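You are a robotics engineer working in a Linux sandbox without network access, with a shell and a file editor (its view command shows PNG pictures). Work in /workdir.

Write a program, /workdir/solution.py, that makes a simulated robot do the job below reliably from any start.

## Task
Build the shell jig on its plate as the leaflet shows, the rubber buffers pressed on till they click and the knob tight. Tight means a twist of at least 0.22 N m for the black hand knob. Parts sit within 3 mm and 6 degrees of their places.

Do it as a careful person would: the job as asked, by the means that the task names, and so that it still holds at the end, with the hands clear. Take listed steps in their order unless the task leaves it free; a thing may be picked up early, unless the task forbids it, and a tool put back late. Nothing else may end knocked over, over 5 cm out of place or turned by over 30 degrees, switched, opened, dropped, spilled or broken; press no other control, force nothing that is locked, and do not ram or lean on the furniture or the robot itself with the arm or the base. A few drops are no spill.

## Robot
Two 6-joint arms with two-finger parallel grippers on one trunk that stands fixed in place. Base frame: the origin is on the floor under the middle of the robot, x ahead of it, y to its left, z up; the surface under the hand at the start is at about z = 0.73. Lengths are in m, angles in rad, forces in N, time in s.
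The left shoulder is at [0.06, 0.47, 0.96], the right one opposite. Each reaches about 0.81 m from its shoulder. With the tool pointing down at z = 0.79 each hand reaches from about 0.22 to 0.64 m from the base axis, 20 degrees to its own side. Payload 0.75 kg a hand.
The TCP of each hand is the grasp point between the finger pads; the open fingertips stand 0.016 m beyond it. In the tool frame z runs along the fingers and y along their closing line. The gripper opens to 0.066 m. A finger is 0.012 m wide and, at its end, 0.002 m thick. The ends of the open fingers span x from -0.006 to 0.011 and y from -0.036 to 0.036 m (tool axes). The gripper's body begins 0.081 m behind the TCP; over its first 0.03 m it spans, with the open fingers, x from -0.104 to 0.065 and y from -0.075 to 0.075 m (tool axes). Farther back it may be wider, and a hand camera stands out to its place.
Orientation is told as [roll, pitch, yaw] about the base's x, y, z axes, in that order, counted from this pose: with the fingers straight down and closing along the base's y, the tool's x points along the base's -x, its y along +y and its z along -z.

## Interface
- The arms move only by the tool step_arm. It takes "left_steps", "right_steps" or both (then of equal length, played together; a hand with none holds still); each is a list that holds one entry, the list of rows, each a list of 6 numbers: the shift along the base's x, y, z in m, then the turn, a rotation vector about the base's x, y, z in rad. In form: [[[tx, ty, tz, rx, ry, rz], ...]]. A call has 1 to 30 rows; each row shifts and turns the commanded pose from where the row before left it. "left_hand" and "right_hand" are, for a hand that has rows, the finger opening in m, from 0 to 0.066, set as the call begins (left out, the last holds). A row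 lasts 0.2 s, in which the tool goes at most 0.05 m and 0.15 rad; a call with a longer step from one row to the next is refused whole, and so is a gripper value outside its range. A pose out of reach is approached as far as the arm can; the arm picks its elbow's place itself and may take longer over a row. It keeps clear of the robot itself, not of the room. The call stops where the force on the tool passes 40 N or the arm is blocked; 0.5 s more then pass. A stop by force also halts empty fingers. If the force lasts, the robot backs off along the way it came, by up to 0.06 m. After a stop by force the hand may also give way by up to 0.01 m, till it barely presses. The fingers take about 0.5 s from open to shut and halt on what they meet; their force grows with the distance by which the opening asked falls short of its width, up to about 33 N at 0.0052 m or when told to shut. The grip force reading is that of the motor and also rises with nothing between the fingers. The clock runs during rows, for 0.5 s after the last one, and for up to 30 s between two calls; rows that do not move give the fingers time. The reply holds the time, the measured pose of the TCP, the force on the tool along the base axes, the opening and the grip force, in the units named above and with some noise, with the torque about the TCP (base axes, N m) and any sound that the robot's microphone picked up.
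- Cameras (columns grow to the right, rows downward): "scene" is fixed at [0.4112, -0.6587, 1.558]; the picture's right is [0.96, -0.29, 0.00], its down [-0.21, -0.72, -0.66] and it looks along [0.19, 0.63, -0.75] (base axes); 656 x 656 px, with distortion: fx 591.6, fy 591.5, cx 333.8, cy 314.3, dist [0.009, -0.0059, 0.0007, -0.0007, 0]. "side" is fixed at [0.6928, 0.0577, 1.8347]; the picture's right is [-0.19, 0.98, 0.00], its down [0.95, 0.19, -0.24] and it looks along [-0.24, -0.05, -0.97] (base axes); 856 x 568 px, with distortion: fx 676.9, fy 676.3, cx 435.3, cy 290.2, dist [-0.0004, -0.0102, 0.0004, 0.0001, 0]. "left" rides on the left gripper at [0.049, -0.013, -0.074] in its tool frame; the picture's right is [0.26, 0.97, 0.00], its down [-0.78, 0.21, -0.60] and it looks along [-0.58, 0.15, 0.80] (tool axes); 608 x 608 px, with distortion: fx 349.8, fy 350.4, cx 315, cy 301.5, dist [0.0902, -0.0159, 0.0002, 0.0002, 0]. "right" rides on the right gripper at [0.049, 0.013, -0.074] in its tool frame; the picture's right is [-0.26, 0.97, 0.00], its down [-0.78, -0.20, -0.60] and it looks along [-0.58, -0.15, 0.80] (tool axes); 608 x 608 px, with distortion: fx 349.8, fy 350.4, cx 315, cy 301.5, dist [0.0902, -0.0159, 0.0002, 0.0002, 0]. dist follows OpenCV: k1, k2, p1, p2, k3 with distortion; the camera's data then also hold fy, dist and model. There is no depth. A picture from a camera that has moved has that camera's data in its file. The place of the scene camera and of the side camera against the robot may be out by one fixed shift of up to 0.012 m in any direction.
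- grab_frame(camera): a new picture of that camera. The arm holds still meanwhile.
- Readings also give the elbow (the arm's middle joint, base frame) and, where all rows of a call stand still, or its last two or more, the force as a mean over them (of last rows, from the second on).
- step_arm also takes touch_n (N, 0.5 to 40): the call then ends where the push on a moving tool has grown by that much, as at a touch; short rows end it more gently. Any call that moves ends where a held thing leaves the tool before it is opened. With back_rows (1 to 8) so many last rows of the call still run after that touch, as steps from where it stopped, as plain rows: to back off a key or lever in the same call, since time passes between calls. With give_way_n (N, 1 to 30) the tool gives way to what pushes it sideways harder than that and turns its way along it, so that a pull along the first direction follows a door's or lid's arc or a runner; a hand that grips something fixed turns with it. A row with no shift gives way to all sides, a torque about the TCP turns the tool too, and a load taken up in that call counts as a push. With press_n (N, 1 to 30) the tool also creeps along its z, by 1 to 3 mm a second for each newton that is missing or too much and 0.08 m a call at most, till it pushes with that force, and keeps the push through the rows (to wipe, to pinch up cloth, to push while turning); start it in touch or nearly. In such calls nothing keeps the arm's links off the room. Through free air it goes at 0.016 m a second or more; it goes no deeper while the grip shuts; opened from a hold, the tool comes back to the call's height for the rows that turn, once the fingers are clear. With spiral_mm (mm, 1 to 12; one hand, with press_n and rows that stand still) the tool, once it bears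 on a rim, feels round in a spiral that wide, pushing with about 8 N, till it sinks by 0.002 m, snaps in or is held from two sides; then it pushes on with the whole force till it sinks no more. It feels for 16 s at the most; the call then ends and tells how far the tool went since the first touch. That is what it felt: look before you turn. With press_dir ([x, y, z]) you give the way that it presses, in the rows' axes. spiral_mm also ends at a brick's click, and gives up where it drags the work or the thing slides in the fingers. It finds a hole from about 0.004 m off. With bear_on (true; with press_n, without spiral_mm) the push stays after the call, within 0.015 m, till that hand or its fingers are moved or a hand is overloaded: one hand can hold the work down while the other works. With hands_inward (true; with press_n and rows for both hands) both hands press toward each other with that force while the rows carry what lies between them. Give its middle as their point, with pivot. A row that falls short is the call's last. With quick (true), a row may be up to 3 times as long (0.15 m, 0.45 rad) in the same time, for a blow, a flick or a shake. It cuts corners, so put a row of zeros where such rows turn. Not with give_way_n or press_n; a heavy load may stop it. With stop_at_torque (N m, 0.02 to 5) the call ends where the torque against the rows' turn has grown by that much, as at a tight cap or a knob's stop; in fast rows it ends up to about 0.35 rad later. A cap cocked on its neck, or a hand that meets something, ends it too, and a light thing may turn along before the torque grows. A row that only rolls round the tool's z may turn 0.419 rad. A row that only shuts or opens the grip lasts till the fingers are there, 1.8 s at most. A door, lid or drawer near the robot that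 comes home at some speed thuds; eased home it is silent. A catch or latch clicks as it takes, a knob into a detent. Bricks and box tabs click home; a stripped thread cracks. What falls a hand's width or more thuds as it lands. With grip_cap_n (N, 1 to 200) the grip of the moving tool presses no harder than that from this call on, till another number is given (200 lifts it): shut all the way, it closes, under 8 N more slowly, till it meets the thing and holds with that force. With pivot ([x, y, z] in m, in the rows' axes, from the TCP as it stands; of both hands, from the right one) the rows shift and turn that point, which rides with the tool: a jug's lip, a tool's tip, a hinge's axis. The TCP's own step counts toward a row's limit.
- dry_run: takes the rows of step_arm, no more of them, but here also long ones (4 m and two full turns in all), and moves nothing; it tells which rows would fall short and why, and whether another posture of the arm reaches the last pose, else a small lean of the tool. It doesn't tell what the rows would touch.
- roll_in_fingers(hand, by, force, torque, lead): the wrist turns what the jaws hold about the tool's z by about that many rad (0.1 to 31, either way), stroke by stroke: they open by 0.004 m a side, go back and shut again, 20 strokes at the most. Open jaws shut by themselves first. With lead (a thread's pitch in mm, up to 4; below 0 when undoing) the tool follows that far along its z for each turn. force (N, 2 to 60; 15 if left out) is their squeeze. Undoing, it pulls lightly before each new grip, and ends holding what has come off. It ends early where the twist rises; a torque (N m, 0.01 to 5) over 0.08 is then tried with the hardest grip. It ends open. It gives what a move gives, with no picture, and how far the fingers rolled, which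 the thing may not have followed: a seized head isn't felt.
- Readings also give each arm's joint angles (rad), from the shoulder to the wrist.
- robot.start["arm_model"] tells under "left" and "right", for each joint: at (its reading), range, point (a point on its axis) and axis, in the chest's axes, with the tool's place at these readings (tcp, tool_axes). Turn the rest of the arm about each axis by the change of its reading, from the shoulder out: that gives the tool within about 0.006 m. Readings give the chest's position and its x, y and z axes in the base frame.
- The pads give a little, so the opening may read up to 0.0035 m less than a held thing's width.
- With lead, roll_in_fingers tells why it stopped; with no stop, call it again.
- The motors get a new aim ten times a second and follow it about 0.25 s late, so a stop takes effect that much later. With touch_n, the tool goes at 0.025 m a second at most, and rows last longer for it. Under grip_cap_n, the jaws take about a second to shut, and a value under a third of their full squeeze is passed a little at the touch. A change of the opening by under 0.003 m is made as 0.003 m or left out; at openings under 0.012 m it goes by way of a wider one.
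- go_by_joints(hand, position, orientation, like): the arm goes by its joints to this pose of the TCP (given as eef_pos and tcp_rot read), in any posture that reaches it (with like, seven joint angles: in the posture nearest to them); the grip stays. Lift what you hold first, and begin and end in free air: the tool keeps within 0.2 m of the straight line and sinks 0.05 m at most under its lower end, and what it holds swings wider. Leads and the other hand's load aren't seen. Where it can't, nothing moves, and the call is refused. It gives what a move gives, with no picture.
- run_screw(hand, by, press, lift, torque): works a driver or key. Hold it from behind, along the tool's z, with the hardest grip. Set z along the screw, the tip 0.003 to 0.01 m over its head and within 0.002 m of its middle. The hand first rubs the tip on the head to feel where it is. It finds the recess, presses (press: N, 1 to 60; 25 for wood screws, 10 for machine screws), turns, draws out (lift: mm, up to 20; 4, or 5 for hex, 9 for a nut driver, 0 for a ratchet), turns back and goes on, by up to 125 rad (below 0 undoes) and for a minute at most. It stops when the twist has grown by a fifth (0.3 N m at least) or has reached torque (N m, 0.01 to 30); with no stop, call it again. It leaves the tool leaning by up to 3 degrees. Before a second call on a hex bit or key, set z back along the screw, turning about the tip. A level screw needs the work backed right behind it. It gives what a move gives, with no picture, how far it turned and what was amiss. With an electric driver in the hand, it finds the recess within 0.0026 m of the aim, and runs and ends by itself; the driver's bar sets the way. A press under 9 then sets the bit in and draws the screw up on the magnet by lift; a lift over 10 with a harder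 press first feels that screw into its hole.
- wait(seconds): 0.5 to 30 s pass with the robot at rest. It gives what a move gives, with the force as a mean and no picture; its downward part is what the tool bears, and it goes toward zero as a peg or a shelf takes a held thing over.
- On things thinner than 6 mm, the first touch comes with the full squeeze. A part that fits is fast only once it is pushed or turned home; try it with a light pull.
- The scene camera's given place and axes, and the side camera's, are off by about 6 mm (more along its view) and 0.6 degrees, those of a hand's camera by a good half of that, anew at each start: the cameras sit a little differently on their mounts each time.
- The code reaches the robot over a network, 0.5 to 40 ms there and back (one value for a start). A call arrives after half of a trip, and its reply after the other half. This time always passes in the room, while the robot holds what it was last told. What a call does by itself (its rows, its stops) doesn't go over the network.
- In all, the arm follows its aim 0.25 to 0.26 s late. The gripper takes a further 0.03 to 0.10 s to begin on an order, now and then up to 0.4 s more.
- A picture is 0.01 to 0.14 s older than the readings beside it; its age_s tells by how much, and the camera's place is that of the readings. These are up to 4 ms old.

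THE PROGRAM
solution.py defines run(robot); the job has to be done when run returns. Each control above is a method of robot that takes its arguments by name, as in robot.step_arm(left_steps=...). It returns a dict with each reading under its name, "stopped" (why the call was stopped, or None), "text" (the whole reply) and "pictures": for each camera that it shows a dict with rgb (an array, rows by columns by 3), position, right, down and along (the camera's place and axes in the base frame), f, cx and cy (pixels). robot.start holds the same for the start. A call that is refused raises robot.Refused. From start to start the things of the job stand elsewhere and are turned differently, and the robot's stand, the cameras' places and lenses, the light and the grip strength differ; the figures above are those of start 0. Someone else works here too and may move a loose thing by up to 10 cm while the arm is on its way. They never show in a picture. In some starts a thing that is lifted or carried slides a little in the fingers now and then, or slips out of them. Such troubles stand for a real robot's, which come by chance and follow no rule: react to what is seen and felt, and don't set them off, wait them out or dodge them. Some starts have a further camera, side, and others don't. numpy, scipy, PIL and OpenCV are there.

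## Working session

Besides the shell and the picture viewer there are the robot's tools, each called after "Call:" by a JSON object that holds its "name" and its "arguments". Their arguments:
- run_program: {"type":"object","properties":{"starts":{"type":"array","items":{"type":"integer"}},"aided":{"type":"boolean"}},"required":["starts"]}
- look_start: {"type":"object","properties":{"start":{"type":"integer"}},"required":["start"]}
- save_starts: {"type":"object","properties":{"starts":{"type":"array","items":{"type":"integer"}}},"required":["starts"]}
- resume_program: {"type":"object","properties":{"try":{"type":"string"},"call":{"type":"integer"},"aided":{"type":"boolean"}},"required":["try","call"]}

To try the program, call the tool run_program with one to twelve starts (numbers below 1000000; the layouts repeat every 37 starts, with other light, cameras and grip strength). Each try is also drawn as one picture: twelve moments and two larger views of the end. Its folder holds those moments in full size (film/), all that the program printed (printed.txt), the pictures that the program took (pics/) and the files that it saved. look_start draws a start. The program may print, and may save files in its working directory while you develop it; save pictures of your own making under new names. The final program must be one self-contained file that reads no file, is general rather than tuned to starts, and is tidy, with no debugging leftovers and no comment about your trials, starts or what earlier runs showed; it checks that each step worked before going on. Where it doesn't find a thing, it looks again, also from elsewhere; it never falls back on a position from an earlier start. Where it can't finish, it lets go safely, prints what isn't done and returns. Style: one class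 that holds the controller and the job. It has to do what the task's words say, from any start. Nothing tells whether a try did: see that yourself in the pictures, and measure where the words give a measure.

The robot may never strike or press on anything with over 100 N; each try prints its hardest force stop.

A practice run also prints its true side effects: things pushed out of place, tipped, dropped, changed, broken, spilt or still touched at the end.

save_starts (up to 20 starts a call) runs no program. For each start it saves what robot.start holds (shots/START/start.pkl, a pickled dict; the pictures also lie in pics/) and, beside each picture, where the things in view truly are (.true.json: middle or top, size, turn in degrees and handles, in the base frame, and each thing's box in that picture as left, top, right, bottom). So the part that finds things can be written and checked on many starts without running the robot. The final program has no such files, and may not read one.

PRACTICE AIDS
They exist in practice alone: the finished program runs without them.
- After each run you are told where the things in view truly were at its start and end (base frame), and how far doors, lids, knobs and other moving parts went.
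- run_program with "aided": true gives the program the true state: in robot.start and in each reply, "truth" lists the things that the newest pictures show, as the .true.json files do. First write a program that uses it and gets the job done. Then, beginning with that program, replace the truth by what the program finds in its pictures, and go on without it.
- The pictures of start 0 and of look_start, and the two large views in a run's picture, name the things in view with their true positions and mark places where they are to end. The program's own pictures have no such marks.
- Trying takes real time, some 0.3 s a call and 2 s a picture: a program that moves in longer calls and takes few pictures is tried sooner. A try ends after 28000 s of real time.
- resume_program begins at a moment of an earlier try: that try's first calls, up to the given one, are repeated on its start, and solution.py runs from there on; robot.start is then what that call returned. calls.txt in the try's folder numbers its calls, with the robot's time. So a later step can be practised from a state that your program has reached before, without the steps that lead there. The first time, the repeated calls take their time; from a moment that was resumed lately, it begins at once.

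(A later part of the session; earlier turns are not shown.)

```bash
cd /workdir && ls -la . src && wc -l src/*.py harness.py e4.py dev.py && cat src/head.py src/g5_const.py src/g4_things.py
```

```text
.:
total 1411920
drwxr-xr-x  8 agent agent      4096 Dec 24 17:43 .
drwxr-xr-x 22 root  root       4096 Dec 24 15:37 ..
-rw-r--r--  1 agent agent       906 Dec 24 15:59 G.pkl
-rw-r--r--  1 agent agent       474 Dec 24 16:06 a1.py
-rw-r--r--  1 agent agent       969 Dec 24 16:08 a2.py
-rw-r--r--  1 agent agent      2924 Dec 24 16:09 a3.py
-rw-r--r--  1 agent agent       914 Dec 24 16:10 a4.py
-rw-r--r--  1 agent agent      4436 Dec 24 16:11 b1.py
-rw-r--r--  1 agent agent      1513 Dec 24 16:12 b2.py
-rw-r--r--  1 agent agent      2944 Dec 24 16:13 b3.py
-rw-r--r--  1 agent agent      1734 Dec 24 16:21 ba.py
-rw-r--r--  1 agent agent 480646444 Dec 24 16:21 ba0.pkl
-rw-r--r--  1 agent agent 480651481 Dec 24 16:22 ba1.pkl
-rw-r--r--  1 agent agent 480651505 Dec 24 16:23 ba2.pkl
-rw-r--r--  1 agent agent      2572 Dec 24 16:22 ba2.py
-rw-r--r--  1 agent agent      2734 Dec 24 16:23 ba3.py
-rw-r--r--  1 agent agent      2655 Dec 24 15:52 base.py
-rwxr-xr-x  1 agent agent       467 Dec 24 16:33 build.py
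-rw-r--r--  1 agent agent      5610 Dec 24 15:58 cams.pkl
-rw-r--r--  1 agent agent      6786 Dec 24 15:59 cams2.pkl
-rw-r--r--  1 agent agent     14284 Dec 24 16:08 cams7.pkl
-rw-r--r--  1 agent agent      3087 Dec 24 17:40 dev.py
-rw-r--r--  1 agent agent      1715 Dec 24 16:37 e1.py
-rw-r--r--  1 agent agent      1179 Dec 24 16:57 e2.py
-rw-r--r--  1 agent agent       865 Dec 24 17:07 e3.py
-rw-r--r--  1 agent agent      1610 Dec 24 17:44 e4.py
-rw-r--r--  1 agent agent     13981 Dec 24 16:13 fing.pkl
-rw-r--r--  1 agent agent      4814 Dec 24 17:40 harness.py
-rw-r--r--  1 agent agent       952 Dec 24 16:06 kin.py
-rw-r--r--  1 agent agent        24 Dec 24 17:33 l1.txt
-rw-r--r--  1 agent agent        24 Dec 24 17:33 l2.txt
-rw-r--r--  1 agent agent      1942 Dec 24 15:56 lib0.py
-rw-r--r--  1 agent agent      2101 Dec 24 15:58 m1.py
-rw-r--r--  1 agent agent      2819 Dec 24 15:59 m2.py
-rw-r--r--  1 agent agent      5608 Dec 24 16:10 meas.py
-rw-r--r--  1 agent agent      1287 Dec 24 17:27 p1.py
-rw-r--r--  1 agent agent       895 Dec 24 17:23 p2.py
-rw-r--r--  1 agent agent       719 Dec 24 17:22 p3.py
-rw-r--r--  1 agent agent      1009 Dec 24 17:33 p4.py
drwxr-xr-x  2 agent agent      4096 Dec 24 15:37 pics
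-rw-r--r--  1 agent agent   1639936 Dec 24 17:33 r1.pkl
-rw-r--r--  1 agent agent   1881207 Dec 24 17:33 r2.pkl
drwxr-xr-x 30 agent agent      4096 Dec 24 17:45 runs
-rw-r--r--  1 agent agent       418 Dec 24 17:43 sh.py
drwxr-xr-x 42 agent agent      4096 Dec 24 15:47 shots
-rw-r--r--  1 agent agent     75230 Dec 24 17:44 solution.py
-rw-r--r--  1 agent agent      3530 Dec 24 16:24 sp.py
drwxr-xr-x  2 agent agent      4096 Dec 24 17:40 src
drwxr-xr-x  3 agent agent      4096 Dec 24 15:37 start0
-rw-r--r--  1 agent agent       442 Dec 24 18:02 t.py
drwxr-xr-x  2 agent agent      4096 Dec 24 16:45 v

src:
total 108
drwxr-xr-x 2 agent agent 4096 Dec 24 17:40 .
drwxr-xr-x 8 agent agent 4096 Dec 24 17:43 ..
-rw-r--r-- 1 agent agent 6276 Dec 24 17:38 c1_motion.py
-rw-r--r-- 1 agent agent 5418 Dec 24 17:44 c2_room.py
-rw-r--r-- 1 agent agent 6431 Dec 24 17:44 c3_look.py
-rw-r--r-- 1 agent agent 9642 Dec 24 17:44 c4_parts.py
-rw-r--r-- 1 agent agent 2550 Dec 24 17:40 c5_plan.py
-rw-r--r-- 1 agent agent 4153 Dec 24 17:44 c6_handle.py
-rw-r--r-- 1 agent agent 5358 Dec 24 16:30 g1_shapes.py
-rw-r--r-- 1 agent agent 9316 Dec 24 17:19 g2_view.py
-rw-r--r-- 1 agent agent 5945 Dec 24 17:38 g3_arm.py
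-rw-r--r-- 1 agent agent 6906 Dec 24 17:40 g4_things.py
-rw-r--r-- 1 agent agent  317 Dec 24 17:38 g5_const.py
-rw-r--r-- 1 agent agent 3905 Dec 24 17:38 g6_finding.py
-rw-r--r-- 1 agent agent 2375 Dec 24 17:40 g7_grips.py
-rw-r--r-- 1 agent agent  211 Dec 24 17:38 head.py
  128 src/c1_motion.py
   98 src/c2_room.py
  122 src/c3_look.py
  163 src/c4_parts.py
   37 src/c5_plan.py
   79 src/c6_handle.py
  136 src/g1_shapes.py
  178 src/g2_view.py
  124 src/g3_arm.py
  144 src/g4_things.py
    9 src/g5_const.py
   75 src/g6_finding.py
   44 src/g7_grips.py
    9 src/head.py
   73 harness.py
   25 e4.py
   50 dev.py
 1494 total
from itertools import product
from types import SimpleNamespace as Record

import cv2
import numpy as np
from scipy import ndimage
from scipy.spatial import cKDTree
from scipy.spatial.transform import Rotation



# The height map: its corner and size in the board's frame, how far the hands may go ahead and to the
# left, and the margins that it tells apart (mm).
MAP_CORNER, MAP_SIZE, BOUNDS = (-420, -680), (700, 1330), (240, 600)
MARGINS = (0, 1, 2, 3, 5, 8, 12, 16)
TABLE_TOP, TRUNK_FRONT, TRUNK_TOP = 0.73, 0.185, 0.835


# ---------------------------------------------------------------- the kit (mm)
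# The board's frame lies on the mat under the middle of the jig; a part's lies in the middle of its foot.
MAT, MAT_THICK = (-176.5, 138.5, -404.5, 405), 12
PLATE, PLATE_TOP = (-100, 100, -203.3, 170.2), 14.7
BLOCK, BLOCK_TOP = (84.9, 124.7, -375.2, -245.5), 11.7
PLATE_LABEL, MAT_LABEL = (-88.9, -71, -187.9, -112.9), (-176.5, -162.3, -75.4, 75.4)
POST_Y, STUD_Y, PIN_Y, STUD_HIGH = 148.2, -158.3, -186.3, 41.3
SLOT_X, RIB_Y, PEG_X = 24, 62, 56
SHELF = {'low rib': 72.1, 'tall rib': 94.9}
RACK = ('low rib', 'tall rib', 'low rib', 'long rib', 'long rib')
RACK_X, RACK_Y, RACK_PITCH = -10, 216, 43
SHELL = (98, 125, 135)
UPRIGHT = pose(turn(EX * np.pi / 2))


def bore(r, x, y, top, bottom, chamfer=1.2):
    return lathe([(r + chamfer, top), (r, top - chamfer), (r, bottom)], x, y)


def board_shape():
    plate = [slab(oblong(*PLATE, 8), 0, PLATE_TOP), bore(5.2, 0, POST_Y, PLATE_TOP, 4),
             bore(4.2, 0, PIN_Y, PLATE_TOP, 4)]
    for x in (-SLOT_X, SLOT_X):
        plate.append([ring(oblong(x - 6.4 - wider, x + 6.4 + wider, -60.6 - wider, 60.6 + wider), PLATE_TOP - deep)
                      for wider, deep in ((1.2, 0), (0, 1.2), (0, 10.7))])
    block = [slab(oblong(*BLOCK, 3), 0, BLOCK_TOP), bore(5.2, 104, -270.8, BLOCK_TOP, 2, 0.1),
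             bore(4.2, 104, -345.1, BLOCK_TOP, 2, 0.1)]
    stud = [lathe([(3.9, PLATE_TOP), (3.9, PLATE_TOP + STUD_HIGH - 1), (2.9, PLATE_TOP + STUD_HIGH)], 0, STUD_Y)]
    cheeks = [slab(oblong(-12, 12, -3.2, 3.2) + (RACK_X + x, RACK_Y + RACK_PITCH * k + y), 0, 21.5)
              for k in range(len(RACK)) for x in (-45, 45) for y in (-10.2, 10.2)]
    printed = [[ring(oblong(*PLATE_LABEL), PLATE_TOP)], [ring(oblong(*MAT_LABEL), 0)], [ring(oblong(*MAT), 0)]]
    return shape((plate, STILL, 1.5, 0.7), (block, STILL, 1.5, 0.7), (stud, STILL, 1.5, 0.5),
                 (cheeks, STILL, 2, 0.8), (printed, STILL, 2, None))


def arc(wide, high, x0, x1, n):
    t = np.linspace(np.arccos(x0 / wide), np.arccos(x1 / wide), n)
    return np.c_[wide * np.cos(t), high * np.sin(t)]


def rib_piece(half):
    return [slab(np.vstack([half, half[::-1] * (-1, 1)]), -6, 6)], UPRIGHT, 2, 0.6


def long_rib_shape():
    wide, high = np.array(SHELL[1:]) * np.sqrt(1 - (SLOT_X / SHELL[0]) ** 2)
    slot, floor, chamfer = 6.3, 54.6, 3

    def lip(x, lower=0.0):
        return x, high * np.sqrt(1 - (x / wide) ** 2) - chamfer - lower

    return shape(rib_piece(np.vstack([
        [(60, -10), (60, 0)], arc(wide, high, wide, RIB_Y + slot + chamfer, 16),
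        [lip(RIB_Y + slot, 1.5), (RIB_Y + slot, floor), (RIB_Y - slot, floor), lip(RIB_Y - slot)],
        arc(wide, high, RIB_Y - slot - chamfer, slot + chamfer, 8), [lip(slot), (slot, floor)]])))


def cross_rib_shape(kind, y):
    wide, high = np.array(SHELL[::2]) * np.sqrt(1 - (y / SHELL[1]) ** 2)
    shelf, slot, wall = SHELF[kind], 6.5, 43
    half = np.vstack([[(SLOT_X - slot, 0), (SLOT_X - slot, 55.8), (SLOT_X + slot, 55.8), (SLOT_X + slot, 0)],
                      arc(wide, high, wide, wide * np.sqrt(1 - (shelf / high) ** 2), 12), [(wall, shelf)],
                      arc(wide, high, wall, 3, 9)])
    pegs = [lathe([(3.8, shelf), (3.8, shelf + 9), (2.8, shelf + 10)], x) for x in (-PEG_X, PEG_X)]
    return shape(rib_piece(half), (pegs, STILL, 1.5, 0.5))


def star(inset):
    a = np.arange(60) * np.pi / 30
    r = np.interp(np.abs(wrap(5 * a - np.pi / 2)), np.linspace(0, np.pi, 7), (19.7, 19.6, 19.2, 18.4, 17.5, 17.1, 16.9)) - inset
    return np.c_[r * np.cos(a), r * np.sin(a)]


def kit_shapes():
    def small(*lofts):
        return shape((lofts, STILL, 1, 0.4))

    return {
        'board': board_shape(),
        'long rib': long_rib_shape(),
        'tall rib': cross_rib_shape('tall rib', 0),
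        'low rib': cross_rib_shape('low rib', RIB_Y),
        'buffer': small(lathe([(4, 10), (4, 0.5), (4.5, 0), (10, 0), (10, 14), (7, 17)])),
        'post': small(lathe([(4, 0), (5, 1), (5, 10), (10, 10), (10, 38), (8, 40)])),
        'pin': small(lathe([(3, 0), (4, 1), (4, 10), (7, 10), (7, 28), (4, 28), (4, 37), (3, 38)])),
        'sleeve': small(lathe([(9, 0), (9, 18)]), lathe([(5.4, 18), (4.4, 17), (4.4, 1), (5.4, 0)])),
        'strap': small(slab(oblong(-36.5, 36.5, -13, 13, 3), 0, 12),
                       bore(4.4, 3.5, 0, 12, 0), bore(4.4, -24.6, 0, 12, 0)),
        'knob': small(lathe([(8.2, 0), (8.2, 9.3)]), [ring(star(0), 9.3), ring(star(0), 21.3), ring(star(2.7), 24)]),
    }


# ---------------------------------------------------------------- the hand (mm, tool frame)
OPEN = 0.066
# Cuts through a finger: z, x from and to, and y from and to, counted outward from its pad.
FINGER = ((17, -2.3, 7.7, 0, 1.75), (-30, -18.7, 17.2, 4.35, 22), (-47, -23, 23, 6, 23.5), (-51.5, -24, 32, 6.5, 22),
          (-68, -16, 22, 5.5, 29))


def finger_rings(sign):
    return [ring(oblong(x0, x1, *sorted((sign * y0, sign * y1))), z) for z, x0, x1, y0, y1 in FINGER[::-1]]


def fingertips_shape(gap):
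    """The outlines of both fingers' ends, by which a hand's camera finds how it sits."""
    tips = shape(*(([finger_rings(sign)[-2:]], pose(p=sign * gap / 2 * EY), 0.6, None) for sign in (-1, 1)))
    tips.sharp[:] = False
    at_root = tips.point[:, 2] < (FINGER[1][0] + 0.5) / 1000
    tips.one[at_root] = tips.two[at_root]
    return tips


def skin_points(rings, step):
    """Points all over a surface through rings."""
    levels = [a + (b - a) * t for a, b in zip(rings, rings[1:])
              for t in np.linspace(0, 1, 2 + int(abs(b[0, 2] - a[0, 2]) / step))]
    return thinned(np.vstack([loft_edges([level], step)[0] for level in levels]), step) / 1000


FINGER_SKIN = np.vstack([skin_points(finger_rings(1)[-2:], 2.5), skin_points(finger_rings(1)[:-1], 5)])
PALM = [skin_points(slab(oblong(-27, 20, -75, 75), -100, -75), 8),
        skin_points(slab(oblong(-104, -30, -26, 26), -142, -92), 9),
        skin_points(slab(oblong(20, 64, -25, 25), -93, -71), 6),
        skin_points(slab(circle(38), -235, -100), 14)]


def hand_skin(gap):
    finger = FINGER_SKIN + gap / 2 * EY
    return np.vstack([finger, finger * (1, -1, 1), *PALM])


def hand_mask(view, hand, gap, whole=False):
    """Which pixels of a view the fingers of a hand fill, or the whole hand."""
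    pieces = [loft_edges(piece, 2)[0] / 1000 + sign * gap / 2 * EY
              for sign in (-1, 1) for piece in zip(finger_rings(sign), finger_rings(sign)[1:])]
    mask = np.zeros(view.hidden.shape, np.uint8)
    for points in pieces + PALM * whole:
        local = apply(inverse(view.T) @ hand, points)
        pixels = project(view, apply(hand, points[local[:, 2] > 0.4 * np.linalg.norm(local, axis=1)]))
        if len(pixels) > 2:
            cv2.fillConvexPoly(mask, cv2.convexHull(np.round(pixels).astype(np.int32)), 1)
    return cv2.dilate(mask, np.ones((7, 7), np.uint8)) > 0
```

```bash
cd /workdir && cat src/g1_shapes.py src/g2_view.py src/g3_arm.py
```

```text
# ---------------------------------------------------------------- small geometry
EX, EY, EZ = np.eye(3)
STILL = np.eye(4)


def turn(vector):
    """Rotation matrix of a rotation vector."""
    return cv2.Rodrigues(np.asarray(vector, float))[0]


def turn_between(new, old):
    """Rotation vector that takes the axes `old` to the axes `new`."""
    return Rotation.from_matrix(new @ old.T).as_rotvec()


def unit(v):
    return v / np.maximum(np.linalg.norm(v, axis=-1, keepdims=True), 1e-12)


def wrap(angle):
    return (angle + np.pi) % (2 * np.pi) - np.pi


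def pose(R=None, p=(0, 0, 0)):
    T = np.eye(4)
    T[:3, 3] = p
    if R is not None:
        T[:3, :3] = R
    return T


def inverse(T):
    return pose(T[:3, :3].T, -T[:3, :3].T @ T[:3, 3])


def apply(T, points):
    return np.asarray(points, float) @ T[:3, :3].T + T[:3, 3]


def nudged(T, twist, about=None):
    """T turned by twist[:3] about a point (its origin by default) and shifted by twist[3:]."""
    about = T[:3, 3] if about is None else about
    R = turn(twist[:3])
    return pose(R @ T[:3, :3], about + R @ (T[:3, 3] - about) + twist[3:])


def twist_between(new, old):
    return np.r_[turn_between(new[:3, :3], old[:3, :3]), new[:3, 3] - old[:3, 3]]


# ---------------------------------------------------------------- shapes (drawn in mm)
def ring(outline, z):
    return np.c_[np.asarray(outline, float), np.full(len(outline), float(z))]


def circle(r, x=0, y=0, n=32):
    a = np.arange(n) * 2 * np.pi / n
    return np.c_[x + r * np.cos(a), y + r * np.sin(a)]


def oblong(x0, x1, y0, y1, r=0):
    if not r:
        return np.array([(x1, y1), (x0, y1), (x0, y0), (x1, y0)], float)
    a = np.linspace(0, np.pi / 2, 6)
    middles = oblong(x0 + r, x1 - r, y0 + r, y1 - r)
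    return np.vstack([m + r * np.c_[np.cos(a + k * np.pi / 2), np.sin(a + k * np.pi / 2)]
                      for k, m in enumerate(middles)])


def slab(outline, z0, z1):
    return [ring(outline, z0), ring(outline, z1)]


def lathe(profile, x=0, y=0):
    return [ring(circle(r, x, y), z) for r, z in profile]


def loft_edges(rings, step):
    """Points on the edges of a surface through rings, with tangents and both faces' normals."""
    rings = np.array(rings)
    along = np.roll(rings, -1, axis=1) - rings
    across = np.diff(rings, axis=0)
    faces = unit(np.cross(along[:-1] + along[1:], across))
    up = np.tile(EZ, (1, rings.shape[1], 1))
    rising = np.sign(across[:, 0, 2]) if len(rings) > 1 else [-1, 1]
    capped = np.concatenate([-up * rising[0], faces, up * rising[-1]])
    start, span, one, two = (np.concatenate([a.reshape(-1, 3), b.reshape(-1, 3)]) for a, b in (
        (rings, rings[:-1]), (along, across), (capped[:-1], faces), (capped[1:], np.roll(faces, 1, axis=1))))
    length = np.linalg.norm(span, axis=1)
    count = np.floor(length / step + 0.9173).astype(int)
    k = np.repeat(np.arange(len(count)), count)
    share = (np.arange(len(k)) - np.repeat(np.cumsum(count) - count, count) + 0.5) / count[k]
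    sharp = ((one * two).sum(1) < 0.9) | (len(rings) == 1)
    return start[k] + share[:, None] * span[k], unit(span[k]), one[k], two[k], sharp[k], length[k] / count[k]


def voxels(lofts, size):
    """The solid that the lofts enclose, as a grid that stays a little inside its surface."""
    points = np.vstack([r for rings in lofts for r in rings])
    low, high = points.min(0) - 2 * size, points.max(0) + 2 * size
    nx, ny, nz = np.ceil((high - low) / size).astype(int)
    grid = np.zeros((nz, ny, nx), np.uint8)
    for k in range(nz):
        z = low[2] + (k + 0.5) * size
        for rings in lofts:
            for a, b in zip(rings, rings[1:]):
                if (a[0, 2] < z) != (b[0, 2] < z):
                    cut = a + (b - a) * (z - a[0, 2]) / (b[0, 2] - a[0, 2])
                    corners = np.round(((cut[:, :2] - low[:2]) / size - 0.5) * 16).astype(np.int32)
                    grid[k] ^= cv2.fillPoly(np.zeros((ny, nx), np.uint8), [corners], 1, shift=4)
        grid[k] = cv2.erode(grid[k], np.ones((3, 3), np.uint8))
    grid[1:-1] &= grid[2:] & grid[:-2]
    return Record(grid=grid > 0, low=low / 1000, high=high / 1000, size=size / 1000)


def thinned(points, size):
    cells = np.round(points / size).astype(np.int64)
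    return points[np.unique(cells @ (1 << 40, 1 << 20, 1), return_index=True)[1]]


def shape(*pieces):
    """Edges, solids and skin of a thing. A piece is (lofts, frame, edge step, voxel size or None)."""
    edges, solids, skin = [], [], []
    for lofts, frame, step, size in pieces:
        R = frame[:3, :3]
        for rings in lofts:
            point, tangent, one, two, sharp, length = loft_edges(rings, step)
            edges.append((apply(frame, point / 1000), tangent @ R.T, one @ R.T, two @ R.T, sharp, length / 1000))
        if size:
            solid = voxels(lofts, size)
            cells = np.argwhere(solid.grid & ~ndimage.binary_erosion(solid.grid))[:, ::-1]
            solids.append((frame, solid))
            skin.append(apply(frame, solid.low + (cells + 0.5) * solid.size))
    point, tangent, one, two, sharp, length = (np.concatenate(c) for c in zip(*edges))
    return Record(point=point, tangent=tangent, one=one, two=two, sharp=sharp, length=length, solids=solids,
                  skin=thinned(np.vstack([point] + skin), 0.0007), outline=thinned(point, 0.003))
# ---------------------------------------------------------------- pictures
def make_view(picture):
    axes = np.array([picture['right'], picture['down'], picture['along']], float).T
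    image = cv2.GaussianBlur(np.asarray(picture['rgb'], np.float32), (0, 0), 0.6)
    return Record(T=pose(Rotation.from_matrix(axes).as_matrix(), picture['position']), image=image,
                  f=np.array([picture['f'], picture.get('fy', picture['f'])]),
                  centre=np.array([picture['cx'], picture['cy']]),
                  dist=np.array(picture.get('dist', np.zeros(5)), float),
                  hidden=np.zeros(image.shape[:2], bool))


def project(view, points):
    local = (points - view.T[:3, 3]) @ view.T[:3, :3]
    depth = np.maximum(local[:, 2], 1e-3)
    x, y = local[:, 0] / depth, local[:, 1] / depth
    k1, k2, p1, p2 = view.dist[:4]
    r2 = np.minimum(x * x + y * y, 2.5)
    gain = 1 + k1 * r2 + k2 * r2 * r2
    return np.c_[x * gain + 2 * p1 * x * y + p2 * (r2 + 2 * x * x),
                 y * gain + 2 * p2 * x * y + p1 * (r2 + 2 * y * y)] * view.f + view.centre


def rays(view, pixels):
    matrix = np.array([[view.f[0], 0, view.centre[0]], [0, view.f[1], view.centre[1]], [0, 0, 1]])
    flat = cv2.undistortPoints(np.asarray(pixels, float).reshape(-1, 1, 2), matrix, view.dist).reshape(-1, 2)
    return unit(np.c_[flat, np.ones(len(flat))] @ view.T[:3, :3].T)


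def on_level(view, pixels, z):
    """Where the rays through the pixels meet the level z."""
    way = rays(view, pixels)
    return view.T[:3, 3] + way * ((z - view.T[2, 3]) / np.minimum(way[:, 2], -1e-3))[:, None]


def in_sight(view, pixels):
    height, width = view.hidden.shape
    inside = ((pixels > 3) & (pixels < (width - 4, height - 4))).all(1)
    u, v = np.clip(pixels + 0.5, 0, (width - 1, height - 1)).astype(int).T
    return inside & ~view.hidden[v, u]


def covered(eye, points, bodies):
    """Which of the points lie behind one of the bodies, seen from the eye."""
    result = np.zeros(len(points), bool)
    for body in bodies:
        for frame, solid in body.shape.solids:
            into = inverse(body.T @ frame)
            start = apply(into, points)
            way = apply(into, eye) - start
            far = np.linalg.norm(way, axis=1)
            way = way / far[:, None] + 1e-9
            a, b = (solid.low - start) / way, (solid.high - start) / way
            enter = np.maximum(np.minimum(a, b).max(1), 0.0007)
            leave = np.minimum(np.maximum(a, b).min(1), far)
            k = np.nonzero((leave > enter) & ~result)[0]
            if len(k):
                t = enter[k, None] + (leave - enter)[k, None] * np.linspace(0.01, 0.99, 24) ** 1.3
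                cell = ((start[k, None] + t[..., None] * way[k, None] - solid.low) / solid.size).astype(int)
                cell = np.clip(cell, 0, np.array(solid.grid.shape[::-1]) - 1)
                result[k] = solid.grid[cell[..., 2], cell[..., 1], cell[..., 0]].any(1)
    return result


def visible_edges(view, body, bodies, spacing=3.0):
    """Indices of evenly spread edge points of the body that the view should show."""
    s = body.shape
    eye = apply(inverse(body.T), view.T[:3, 3])
    sight = eye - s.point
    one, two = (s.one * sight).sum(1) > 0, (s.two * sight).sum(1) > 0
    k = np.nonzero((one != two) | (s.sharp & one))[0]
    points = apply(body.T, s.point[k])
    pixels = project(view, points)
    keep = in_sight(view, pixels) & ((points - view.T[:3, 3]) @ view.T[:3, 2] > 0.015)
    k, points, pixels = k[keep], points[keep], pixels[keep]
    onward = project(view, points + (s.tangent[k] * s.length[k, None]) @ body.T[:3, :3].T)
    count = np.floor(np.cumsum(np.minimum(np.linalg.norm(onward - pixels, axis=1) / spacing, 1)) + 0.5)
    keep = np.diff(count, prepend=0) > 0
    k, points = k[keep], points[keep]
    return k[~covered(view.T[:3, 3], points, bodies)]


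def match_edges(view, points, tangents, sigma):
    """For each edge point: how far off (px) the likeliest edge of the picture runs, how that
    changes as the point moves (px per m), and how far the match can be trusted."""
    pixels = project(view, points)
    along = unit(project(view, points + 1e-4 * tangents) - pixels)
    normal = np.c_[-along[:, 1], along[:, 0]]
    reach = int(np.ceil(2.5 * sigma))
    offsets = np.arange(-reach - 1.5, reach + 2)
    lines = []
    for side in (-1.5, 0, 1.5):
        at = (pixels[:, None] + side * along[:, None] + offsets[:, None] * normal[:, None]).astype(np.float32)
        lines.append(cv2.remap(view.image, at[..., 0], at[..., 1], cv2.INTER_LINEAR, borderMode=cv2.BORDER_REPLICATE))
    profile = sum(lines) / 3
    step = np.linalg.norm(np.diff(profile, axis=1), axis=2)
    a, b, c = step[:, :-2], step[:, 1:-1], step[:, 2:]
    slant = np.linalg.norm(lines[2] - lines[0], axis=2)
    slant = (slant[:, 1:-2] + slant[:, 2:-1]) / 6
    strength = np.maximum(b - 1.5 * slant, 0) * ((b > a) & (b >= c) & (b > 3.5))
    off = np.arange(-reach, reach + 1) + np.clip(0.5 * (a - c) / np.minimum(a - 2 * b + c, -1e-6), -0.5, 0.5)
    weight = (strength / (strength + 8)) ** 2 * np.exp(-0.5 * (off / sigma) ** 2)
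    best = np.arange(len(points)), weight.argmax(1)
    off = off[best]
    trust = weight[best] / (weight.sum(1) + 0.1) * in_sight(view, pixels + off[:, None] * normal)
    slope = np.stack([((project(view, points + 1e-5 * e) - pixels) * normal).sum(1) for e in np.eye(3)], 1) / 1e-5
    return off, slope, trust


def edge_points(view, movers, bodies, spacing=3.0):
    picks = [(body, visible_edges(view, body, bodies, spacing)) for body in movers]
    return (np.vstack([apply(body.T, body.shape.point[k]) for body, k in picks]),
            np.vstack([body.shape.tangent[k] @ body.T[:3, :3].T for body, k in picks]))


def as_if_moved(view, motion):
    """The view in which things look as if they had made the motion."""
    return Record(**{**vars(view), 'T': inverse(motion) @ view.T})


def align(view, movers, bodies, centre, spread, reach, motion=STILL):
    """The motion that lays the movers' edges on the picture's. `spread` is its covariance beforehand,
    as a twist about `centre`; `reach` is how far (px) edges are sought at first."""
    stiffness = np.linalg.inv(spread)
    coarse = np.geomspace(max(reach, 1.2), 1.2, 2 + int(4 * np.log(max(reach, 1.2))))
    for sigmas in (coarse, (1.2, 0.8, 0.8)):
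        points, tangents = edge_points(as_if_moved(view, motion), movers, bodies)
        if len(points) < 8:
            return Record(motion=STILL, spread=spread, score=0.0, count=0)
        for sigma in sigmas:
            off, slope, trust = match_edges(as_if_moved(view, motion), points, tangents, sigma)
            rows = np.c_[np.cross(points - centre, slope), slope]
            weight = trust / ((2.5 * sigma) ** 2 + (slope ** 2).sum(1) * 0.0005 ** 2)
            known = stiffness + rows.T @ (rows * weight[:, None])
            twist = twist_between(motion @ pose(p=centre), pose(p=centre))
            motion = motion @ nudged(STILL, np.linalg.solve(known, rows.T @ (weight * off) - stiffness @ twist), centre)
    return Record(motion=motion, spread=np.linalg.inv(known), score=trust.mean(), count=len(points))


def edge_maps(view):
    """For twelve directions, how near each pixel is to an edge across that direction."""
    smooth = cv2.GaussianBlur(view.image, (0, 0), 1.0)
    gx, gy = cv2.Sobel(smooth, cv2.CV_32F, 1, 0) / 8, cv2.Sobel(smooth, cv2.CV_32F, 0, 1) / 8
    maps = []
    for a in np.arange(12) * np.pi / 12:
        across = np.linalg.norm(gx * np.cos(a) + gy * np.sin(a), axis=2)
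        edge = np.maximum(across - 2 * np.linalg.norm(gy * np.cos(a) - gx * np.sin(a), axis=2), 0)
        edge = cv2.dilate(edge / (edge + 4) * ~view.hidden, np.ones((5, 5)))
        maps.append(np.pad(cv2.GaussianBlur(edge, (0, 0), 2.5), 1))
    return np.array(maps)


def edge_directions(view, points, tangents):
    """The pixels of edge points, and which of the twelve edge maps belongs to each."""
    pixels = project(view, points)
    along = project(view, points + 1e-4 * tangents) - pixels
    return pixels, np.round(np.arctan2(along[:, 0], -along[:, 1]) * 12 / np.pi).astype(int) % 12


def nearness(maps, pixels, direction):
    u, v = np.clip(pixels + 1.5, 0, np.array(maps.shape[:0:-1]) - 1).astype(int).transpose(2, 0, 1)
    return maps[direction, v, u]


def search(view, movers, bodies, centre, spread, tries):
    """Like `align`, for a motion that may be large: the likeliest of many are followed up."""
    points, tangents = edge_points(view, movers, bodies, 12)
    direction = edge_directions(view, points, tangents)[1]
    twists = np.random.default_rng(0).multivariate_normal(np.zeros(6), 1.5 * spread, tries)
    maps, scores = edge_maps(view), []
    for some in np.array_split(twists, tries // 500):
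        moved = (points - centre) @ Rotation.from_rotvec(some[:, :3]).as_matrix().transpose(0, 2, 1)
        pixels = project(view, (moved + centre + some[:, None, 3:]).reshape(-1, 3)).reshape(len(some), -1, 2)
        scores.append(nearness(maps, pixels, direction).sum(1))
    fits = [align(view, movers, bodies, centre, spread, 7, nudged(STILL, twists[k], centre))
            for k in np.argsort(-np.concatenate(scores))[:6]]
    return max(fits, key=lambda fit: fit.score ** 2 * fit.count)


# ---------------------------------------------------------------- the arms
SHOULDER = {'left': np.array([0.06, 0.47, 0.96]), 'right': np.array([0.06, -0.47, 0.96])}
MIRROR = {'left': np.array([-1, 1, 1, -1, 1, -1]), 'right': np.ones(6)}
AXES = np.array([EZ, EY, EY, EZ, EY, EZ])
LINKS = np.array([(0, 0, 0), (0, 0, 0), (0.0595, 0, 0.3), (0, 0, 0.3), (0, 0, 0), (0, 0, 0)])
UPPER_ARM, FOREARM, WRIST_TO_TCP = np.linalg.norm(LINKS[2]), LINKS[3, 2], 0.1997

# What is unknown of an arm: where its joints read zero, how they sag, where its base and its hand sit,
# a small rest that changes from move to move, and how a held part sits between the pads.
ZERO, SAG, BASE, TOOL, REST, GRIP = np.s_[:6], np.s_[6:12], np.s_[12:15], np.s_[15:21], np.s_[21:27], np.s_[27:]
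PAD = np.array([0.0027, 0, 0.012])
ERROR_SPREAD = np.r_[0.025, 0.02, 0.02, [0.05] * 3, 0, [0.002] * 2, [0.008] * 3, [0.012] * 3, [0.008] * 3, [0.001] * 3,
                     [0.001] * 3, [0.0005] * 3, 0.015, 0.03, 0.015, 0.0015, 0.0005, 0.0015]


def chain(side, q):
    """The TCP's pose, and each joint's axis and place, at the joint angles q."""
    R, p, axes, places = np.eye(3), SHOULDER[side], [], []
    for angle, axis, link in zip(q, AXES, LINKS):
        p = p + R @ link
        R = R @ turn(axis * angle)
        axes.append(R @ axis)
        places.append(p)
    return pose(R, p + WRIST_TO_TCP * R[:, 2]), np.array(axes), np.array(places)


def joints_for(side, T):
    """Joint angles that bring the TCP to T, or as near as the stretched arm gets."""
    x, y, z = T[:3, 3] - WRIST_TO_TCP * T[:3, 2] - SHOULDER[side]
    far = (x * x + y * y + z * z - UPPER_ARM ** 2 - FOREARM ** 2) / (2 * UPPER_ARM * FOREARM)
    bend, kink = np.arccos(np.clip(far, -1, 1)), np.arctan2(LINKS[2, 0], LINKS[2, 2])
    waist = np.arctan2(y, x)
    lift = np.arctan2(np.hypot(x, y), z) - np.arctan2(FOREARM * np.sin(bend), UPPER_ARM + FOREARM * np.cos(bend))
    R = (turn(EZ * waist) @ turn(EY * (lift + bend))).T @ T[:3, :3]
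    return np.array([waist, lift - kink, bend + kink, np.arctan2(R[1, 2], R[0, 2]),
                     np.arccos(np.clip(R[2, 2], -1, 1)), np.arctan2(R[2, 1], -R[2, 0])])


def torques(side, q, point, force):
    """The joint torques that push with a force at a point."""
    _, axes, places = chain(side, q)
    return np.cross(axes, point - places) @ force


def weight_torques(side, q, load=0.0):
    """The joint torques that carry the arm and a load (kg) in its hand."""
    T, axes, places = chain(side, q)
    masses = ((places[1:3].mean(0), 0.8, 2), (places[2:4].mean(0), 0.75, 3),
              (apply(T, (-0.025, 0, -0.11)), 0.75, 6), (apply(T, (0, 0, 0.05)), load, 6))
    return sum(9.81 * mass * np.cross(axes, at - places)[:, 2] * (np.arange(6) < borne_by)
               for at, mass, borne_by in masses)


def true_hand(side, q, error, load=0.0):
    """Where the hand truly is when the joints read q."""
    T = chain(side, q + error[ZERO] - error[SAG] * weight_torques(side, q, load))[0]
    T = T @ nudged(np.eye(4), error[TOOL] + error[REST])
    return pose(T[:3, :3], T[:3, 3] + error[BASE])


def joints_to_read(side, T, error, load=0.0):
    """What the joints read when the hand truly is at T."""
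    T = pose(T[:3, :3], T[:3, 3] - error[BASE]) @ inverse(nudged(np.eye(4), error[TOOL] + error[REST]))
    q = joints_for(side, T) - error[ZERO]
    return q + error[SAG] * weight_torques(side, q, load)


def error_slopes(side, q, error, load, about):
    """How what the hand holds turns about a point and shifts with each of the arm's errors."""
    T, axes, places = chain(side, q + error[ZERO])
    about = about - error[BASE]
    joints = np.c_[axes, np.cross(axes, about - places)]
    own = T[:3, :3].T
    tool, grip = (np.r_[np.c_[own, np.cross(own, about - pivot)], np.c_[0 * own, own]]
                  for pivot in (T[:3, 3], apply(T, PAD)))
    return np.r_[joints, -joints * weight_torques(side, q, load)[:, None], np.eye(6)[3:], tool, tool, grip].T


LOWEST = np.array([-1.9, -1.6, 0.36, -2.7, 0.3, -2.85])
HIGHEST = np.array([1.9, 1.15, 2.75, 2.7, 2.05, 2.85])
STIFFNESS = np.array([45, 125, 100, 20, 55, 15])
# A joint sags under the weight that it carries, and trails its aim by its friction (rad, rad per N m).
DROOP = np.array([0, 0.0029, 0.0023, 0.011, 0.005, 0.02])
FRICTION = np.array([0.0028, 0.0045, 0.007, 0.003, 0.003, 0.003])
LOAD_FRICTION = np.array([0, 0.0015, 0, 0, 0, 0])
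SCATTER = np.array([0.0012, 0.0025, 0.004, 0.003, 0.003, 0.003])


def usual_lag(side, q, way, load):
    own, carried = weight_torques(side, q), weight_torques(side, q, load)
    return way * (FRICTION + LOAD_FRICTION * np.abs(carried)) + DROOP * own + (carried - own) / STIFFNESS


def fewest_steps(effect, wanted):
    """The joint steps that come nearest to what is wanted, with the scatter of each moving joint counted in."""
    scatter = (SCATTER * np.linalg.norm(effect, axis=0)) ** 2
    choices = []
    for moving in np.array(list(np.ndindex((2,) * 6))[1:]):
        part = effect * moving
        step = np.linalg.solve(part.T @ part + np.eye(6) * 0.006 ** 2, part.T @ wanted)
        choices.append((((part @ step - wanted) ** 2).sum() + 0.25 * scatter @ moving, step))
    return min(choices, key=lambda choice: choice[0])[1]


def tool_axes(heading, lean, roll=0.0):
    """Fingers down, leaning toward a heading, and rolled about their length."""
    return turn(EZ * heading) @ turn(-EY * lean) @ np.diag([-1.0, 1, -1]) @ turn(EZ * roll)


def heading_to(side, point):
    return np.arctan2(*(point - SHOULDER[side])[1::-1])


def shifted(T, by):
    return pose(T[:3, :3], T[:3, 3] + by)


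def between(start, end, step):
    """Poses along the straight way from start (left out) to end."""
    twist = twist_between(end, start)
    count = int(np.ceil(max(np.linalg.norm(twist[3:]), 0.2 * np.linalg.norm(twist[:3]), 1e-9) / step))
    return [nudged(start, twist * k / count) for k in range(1, count + 1)]
```

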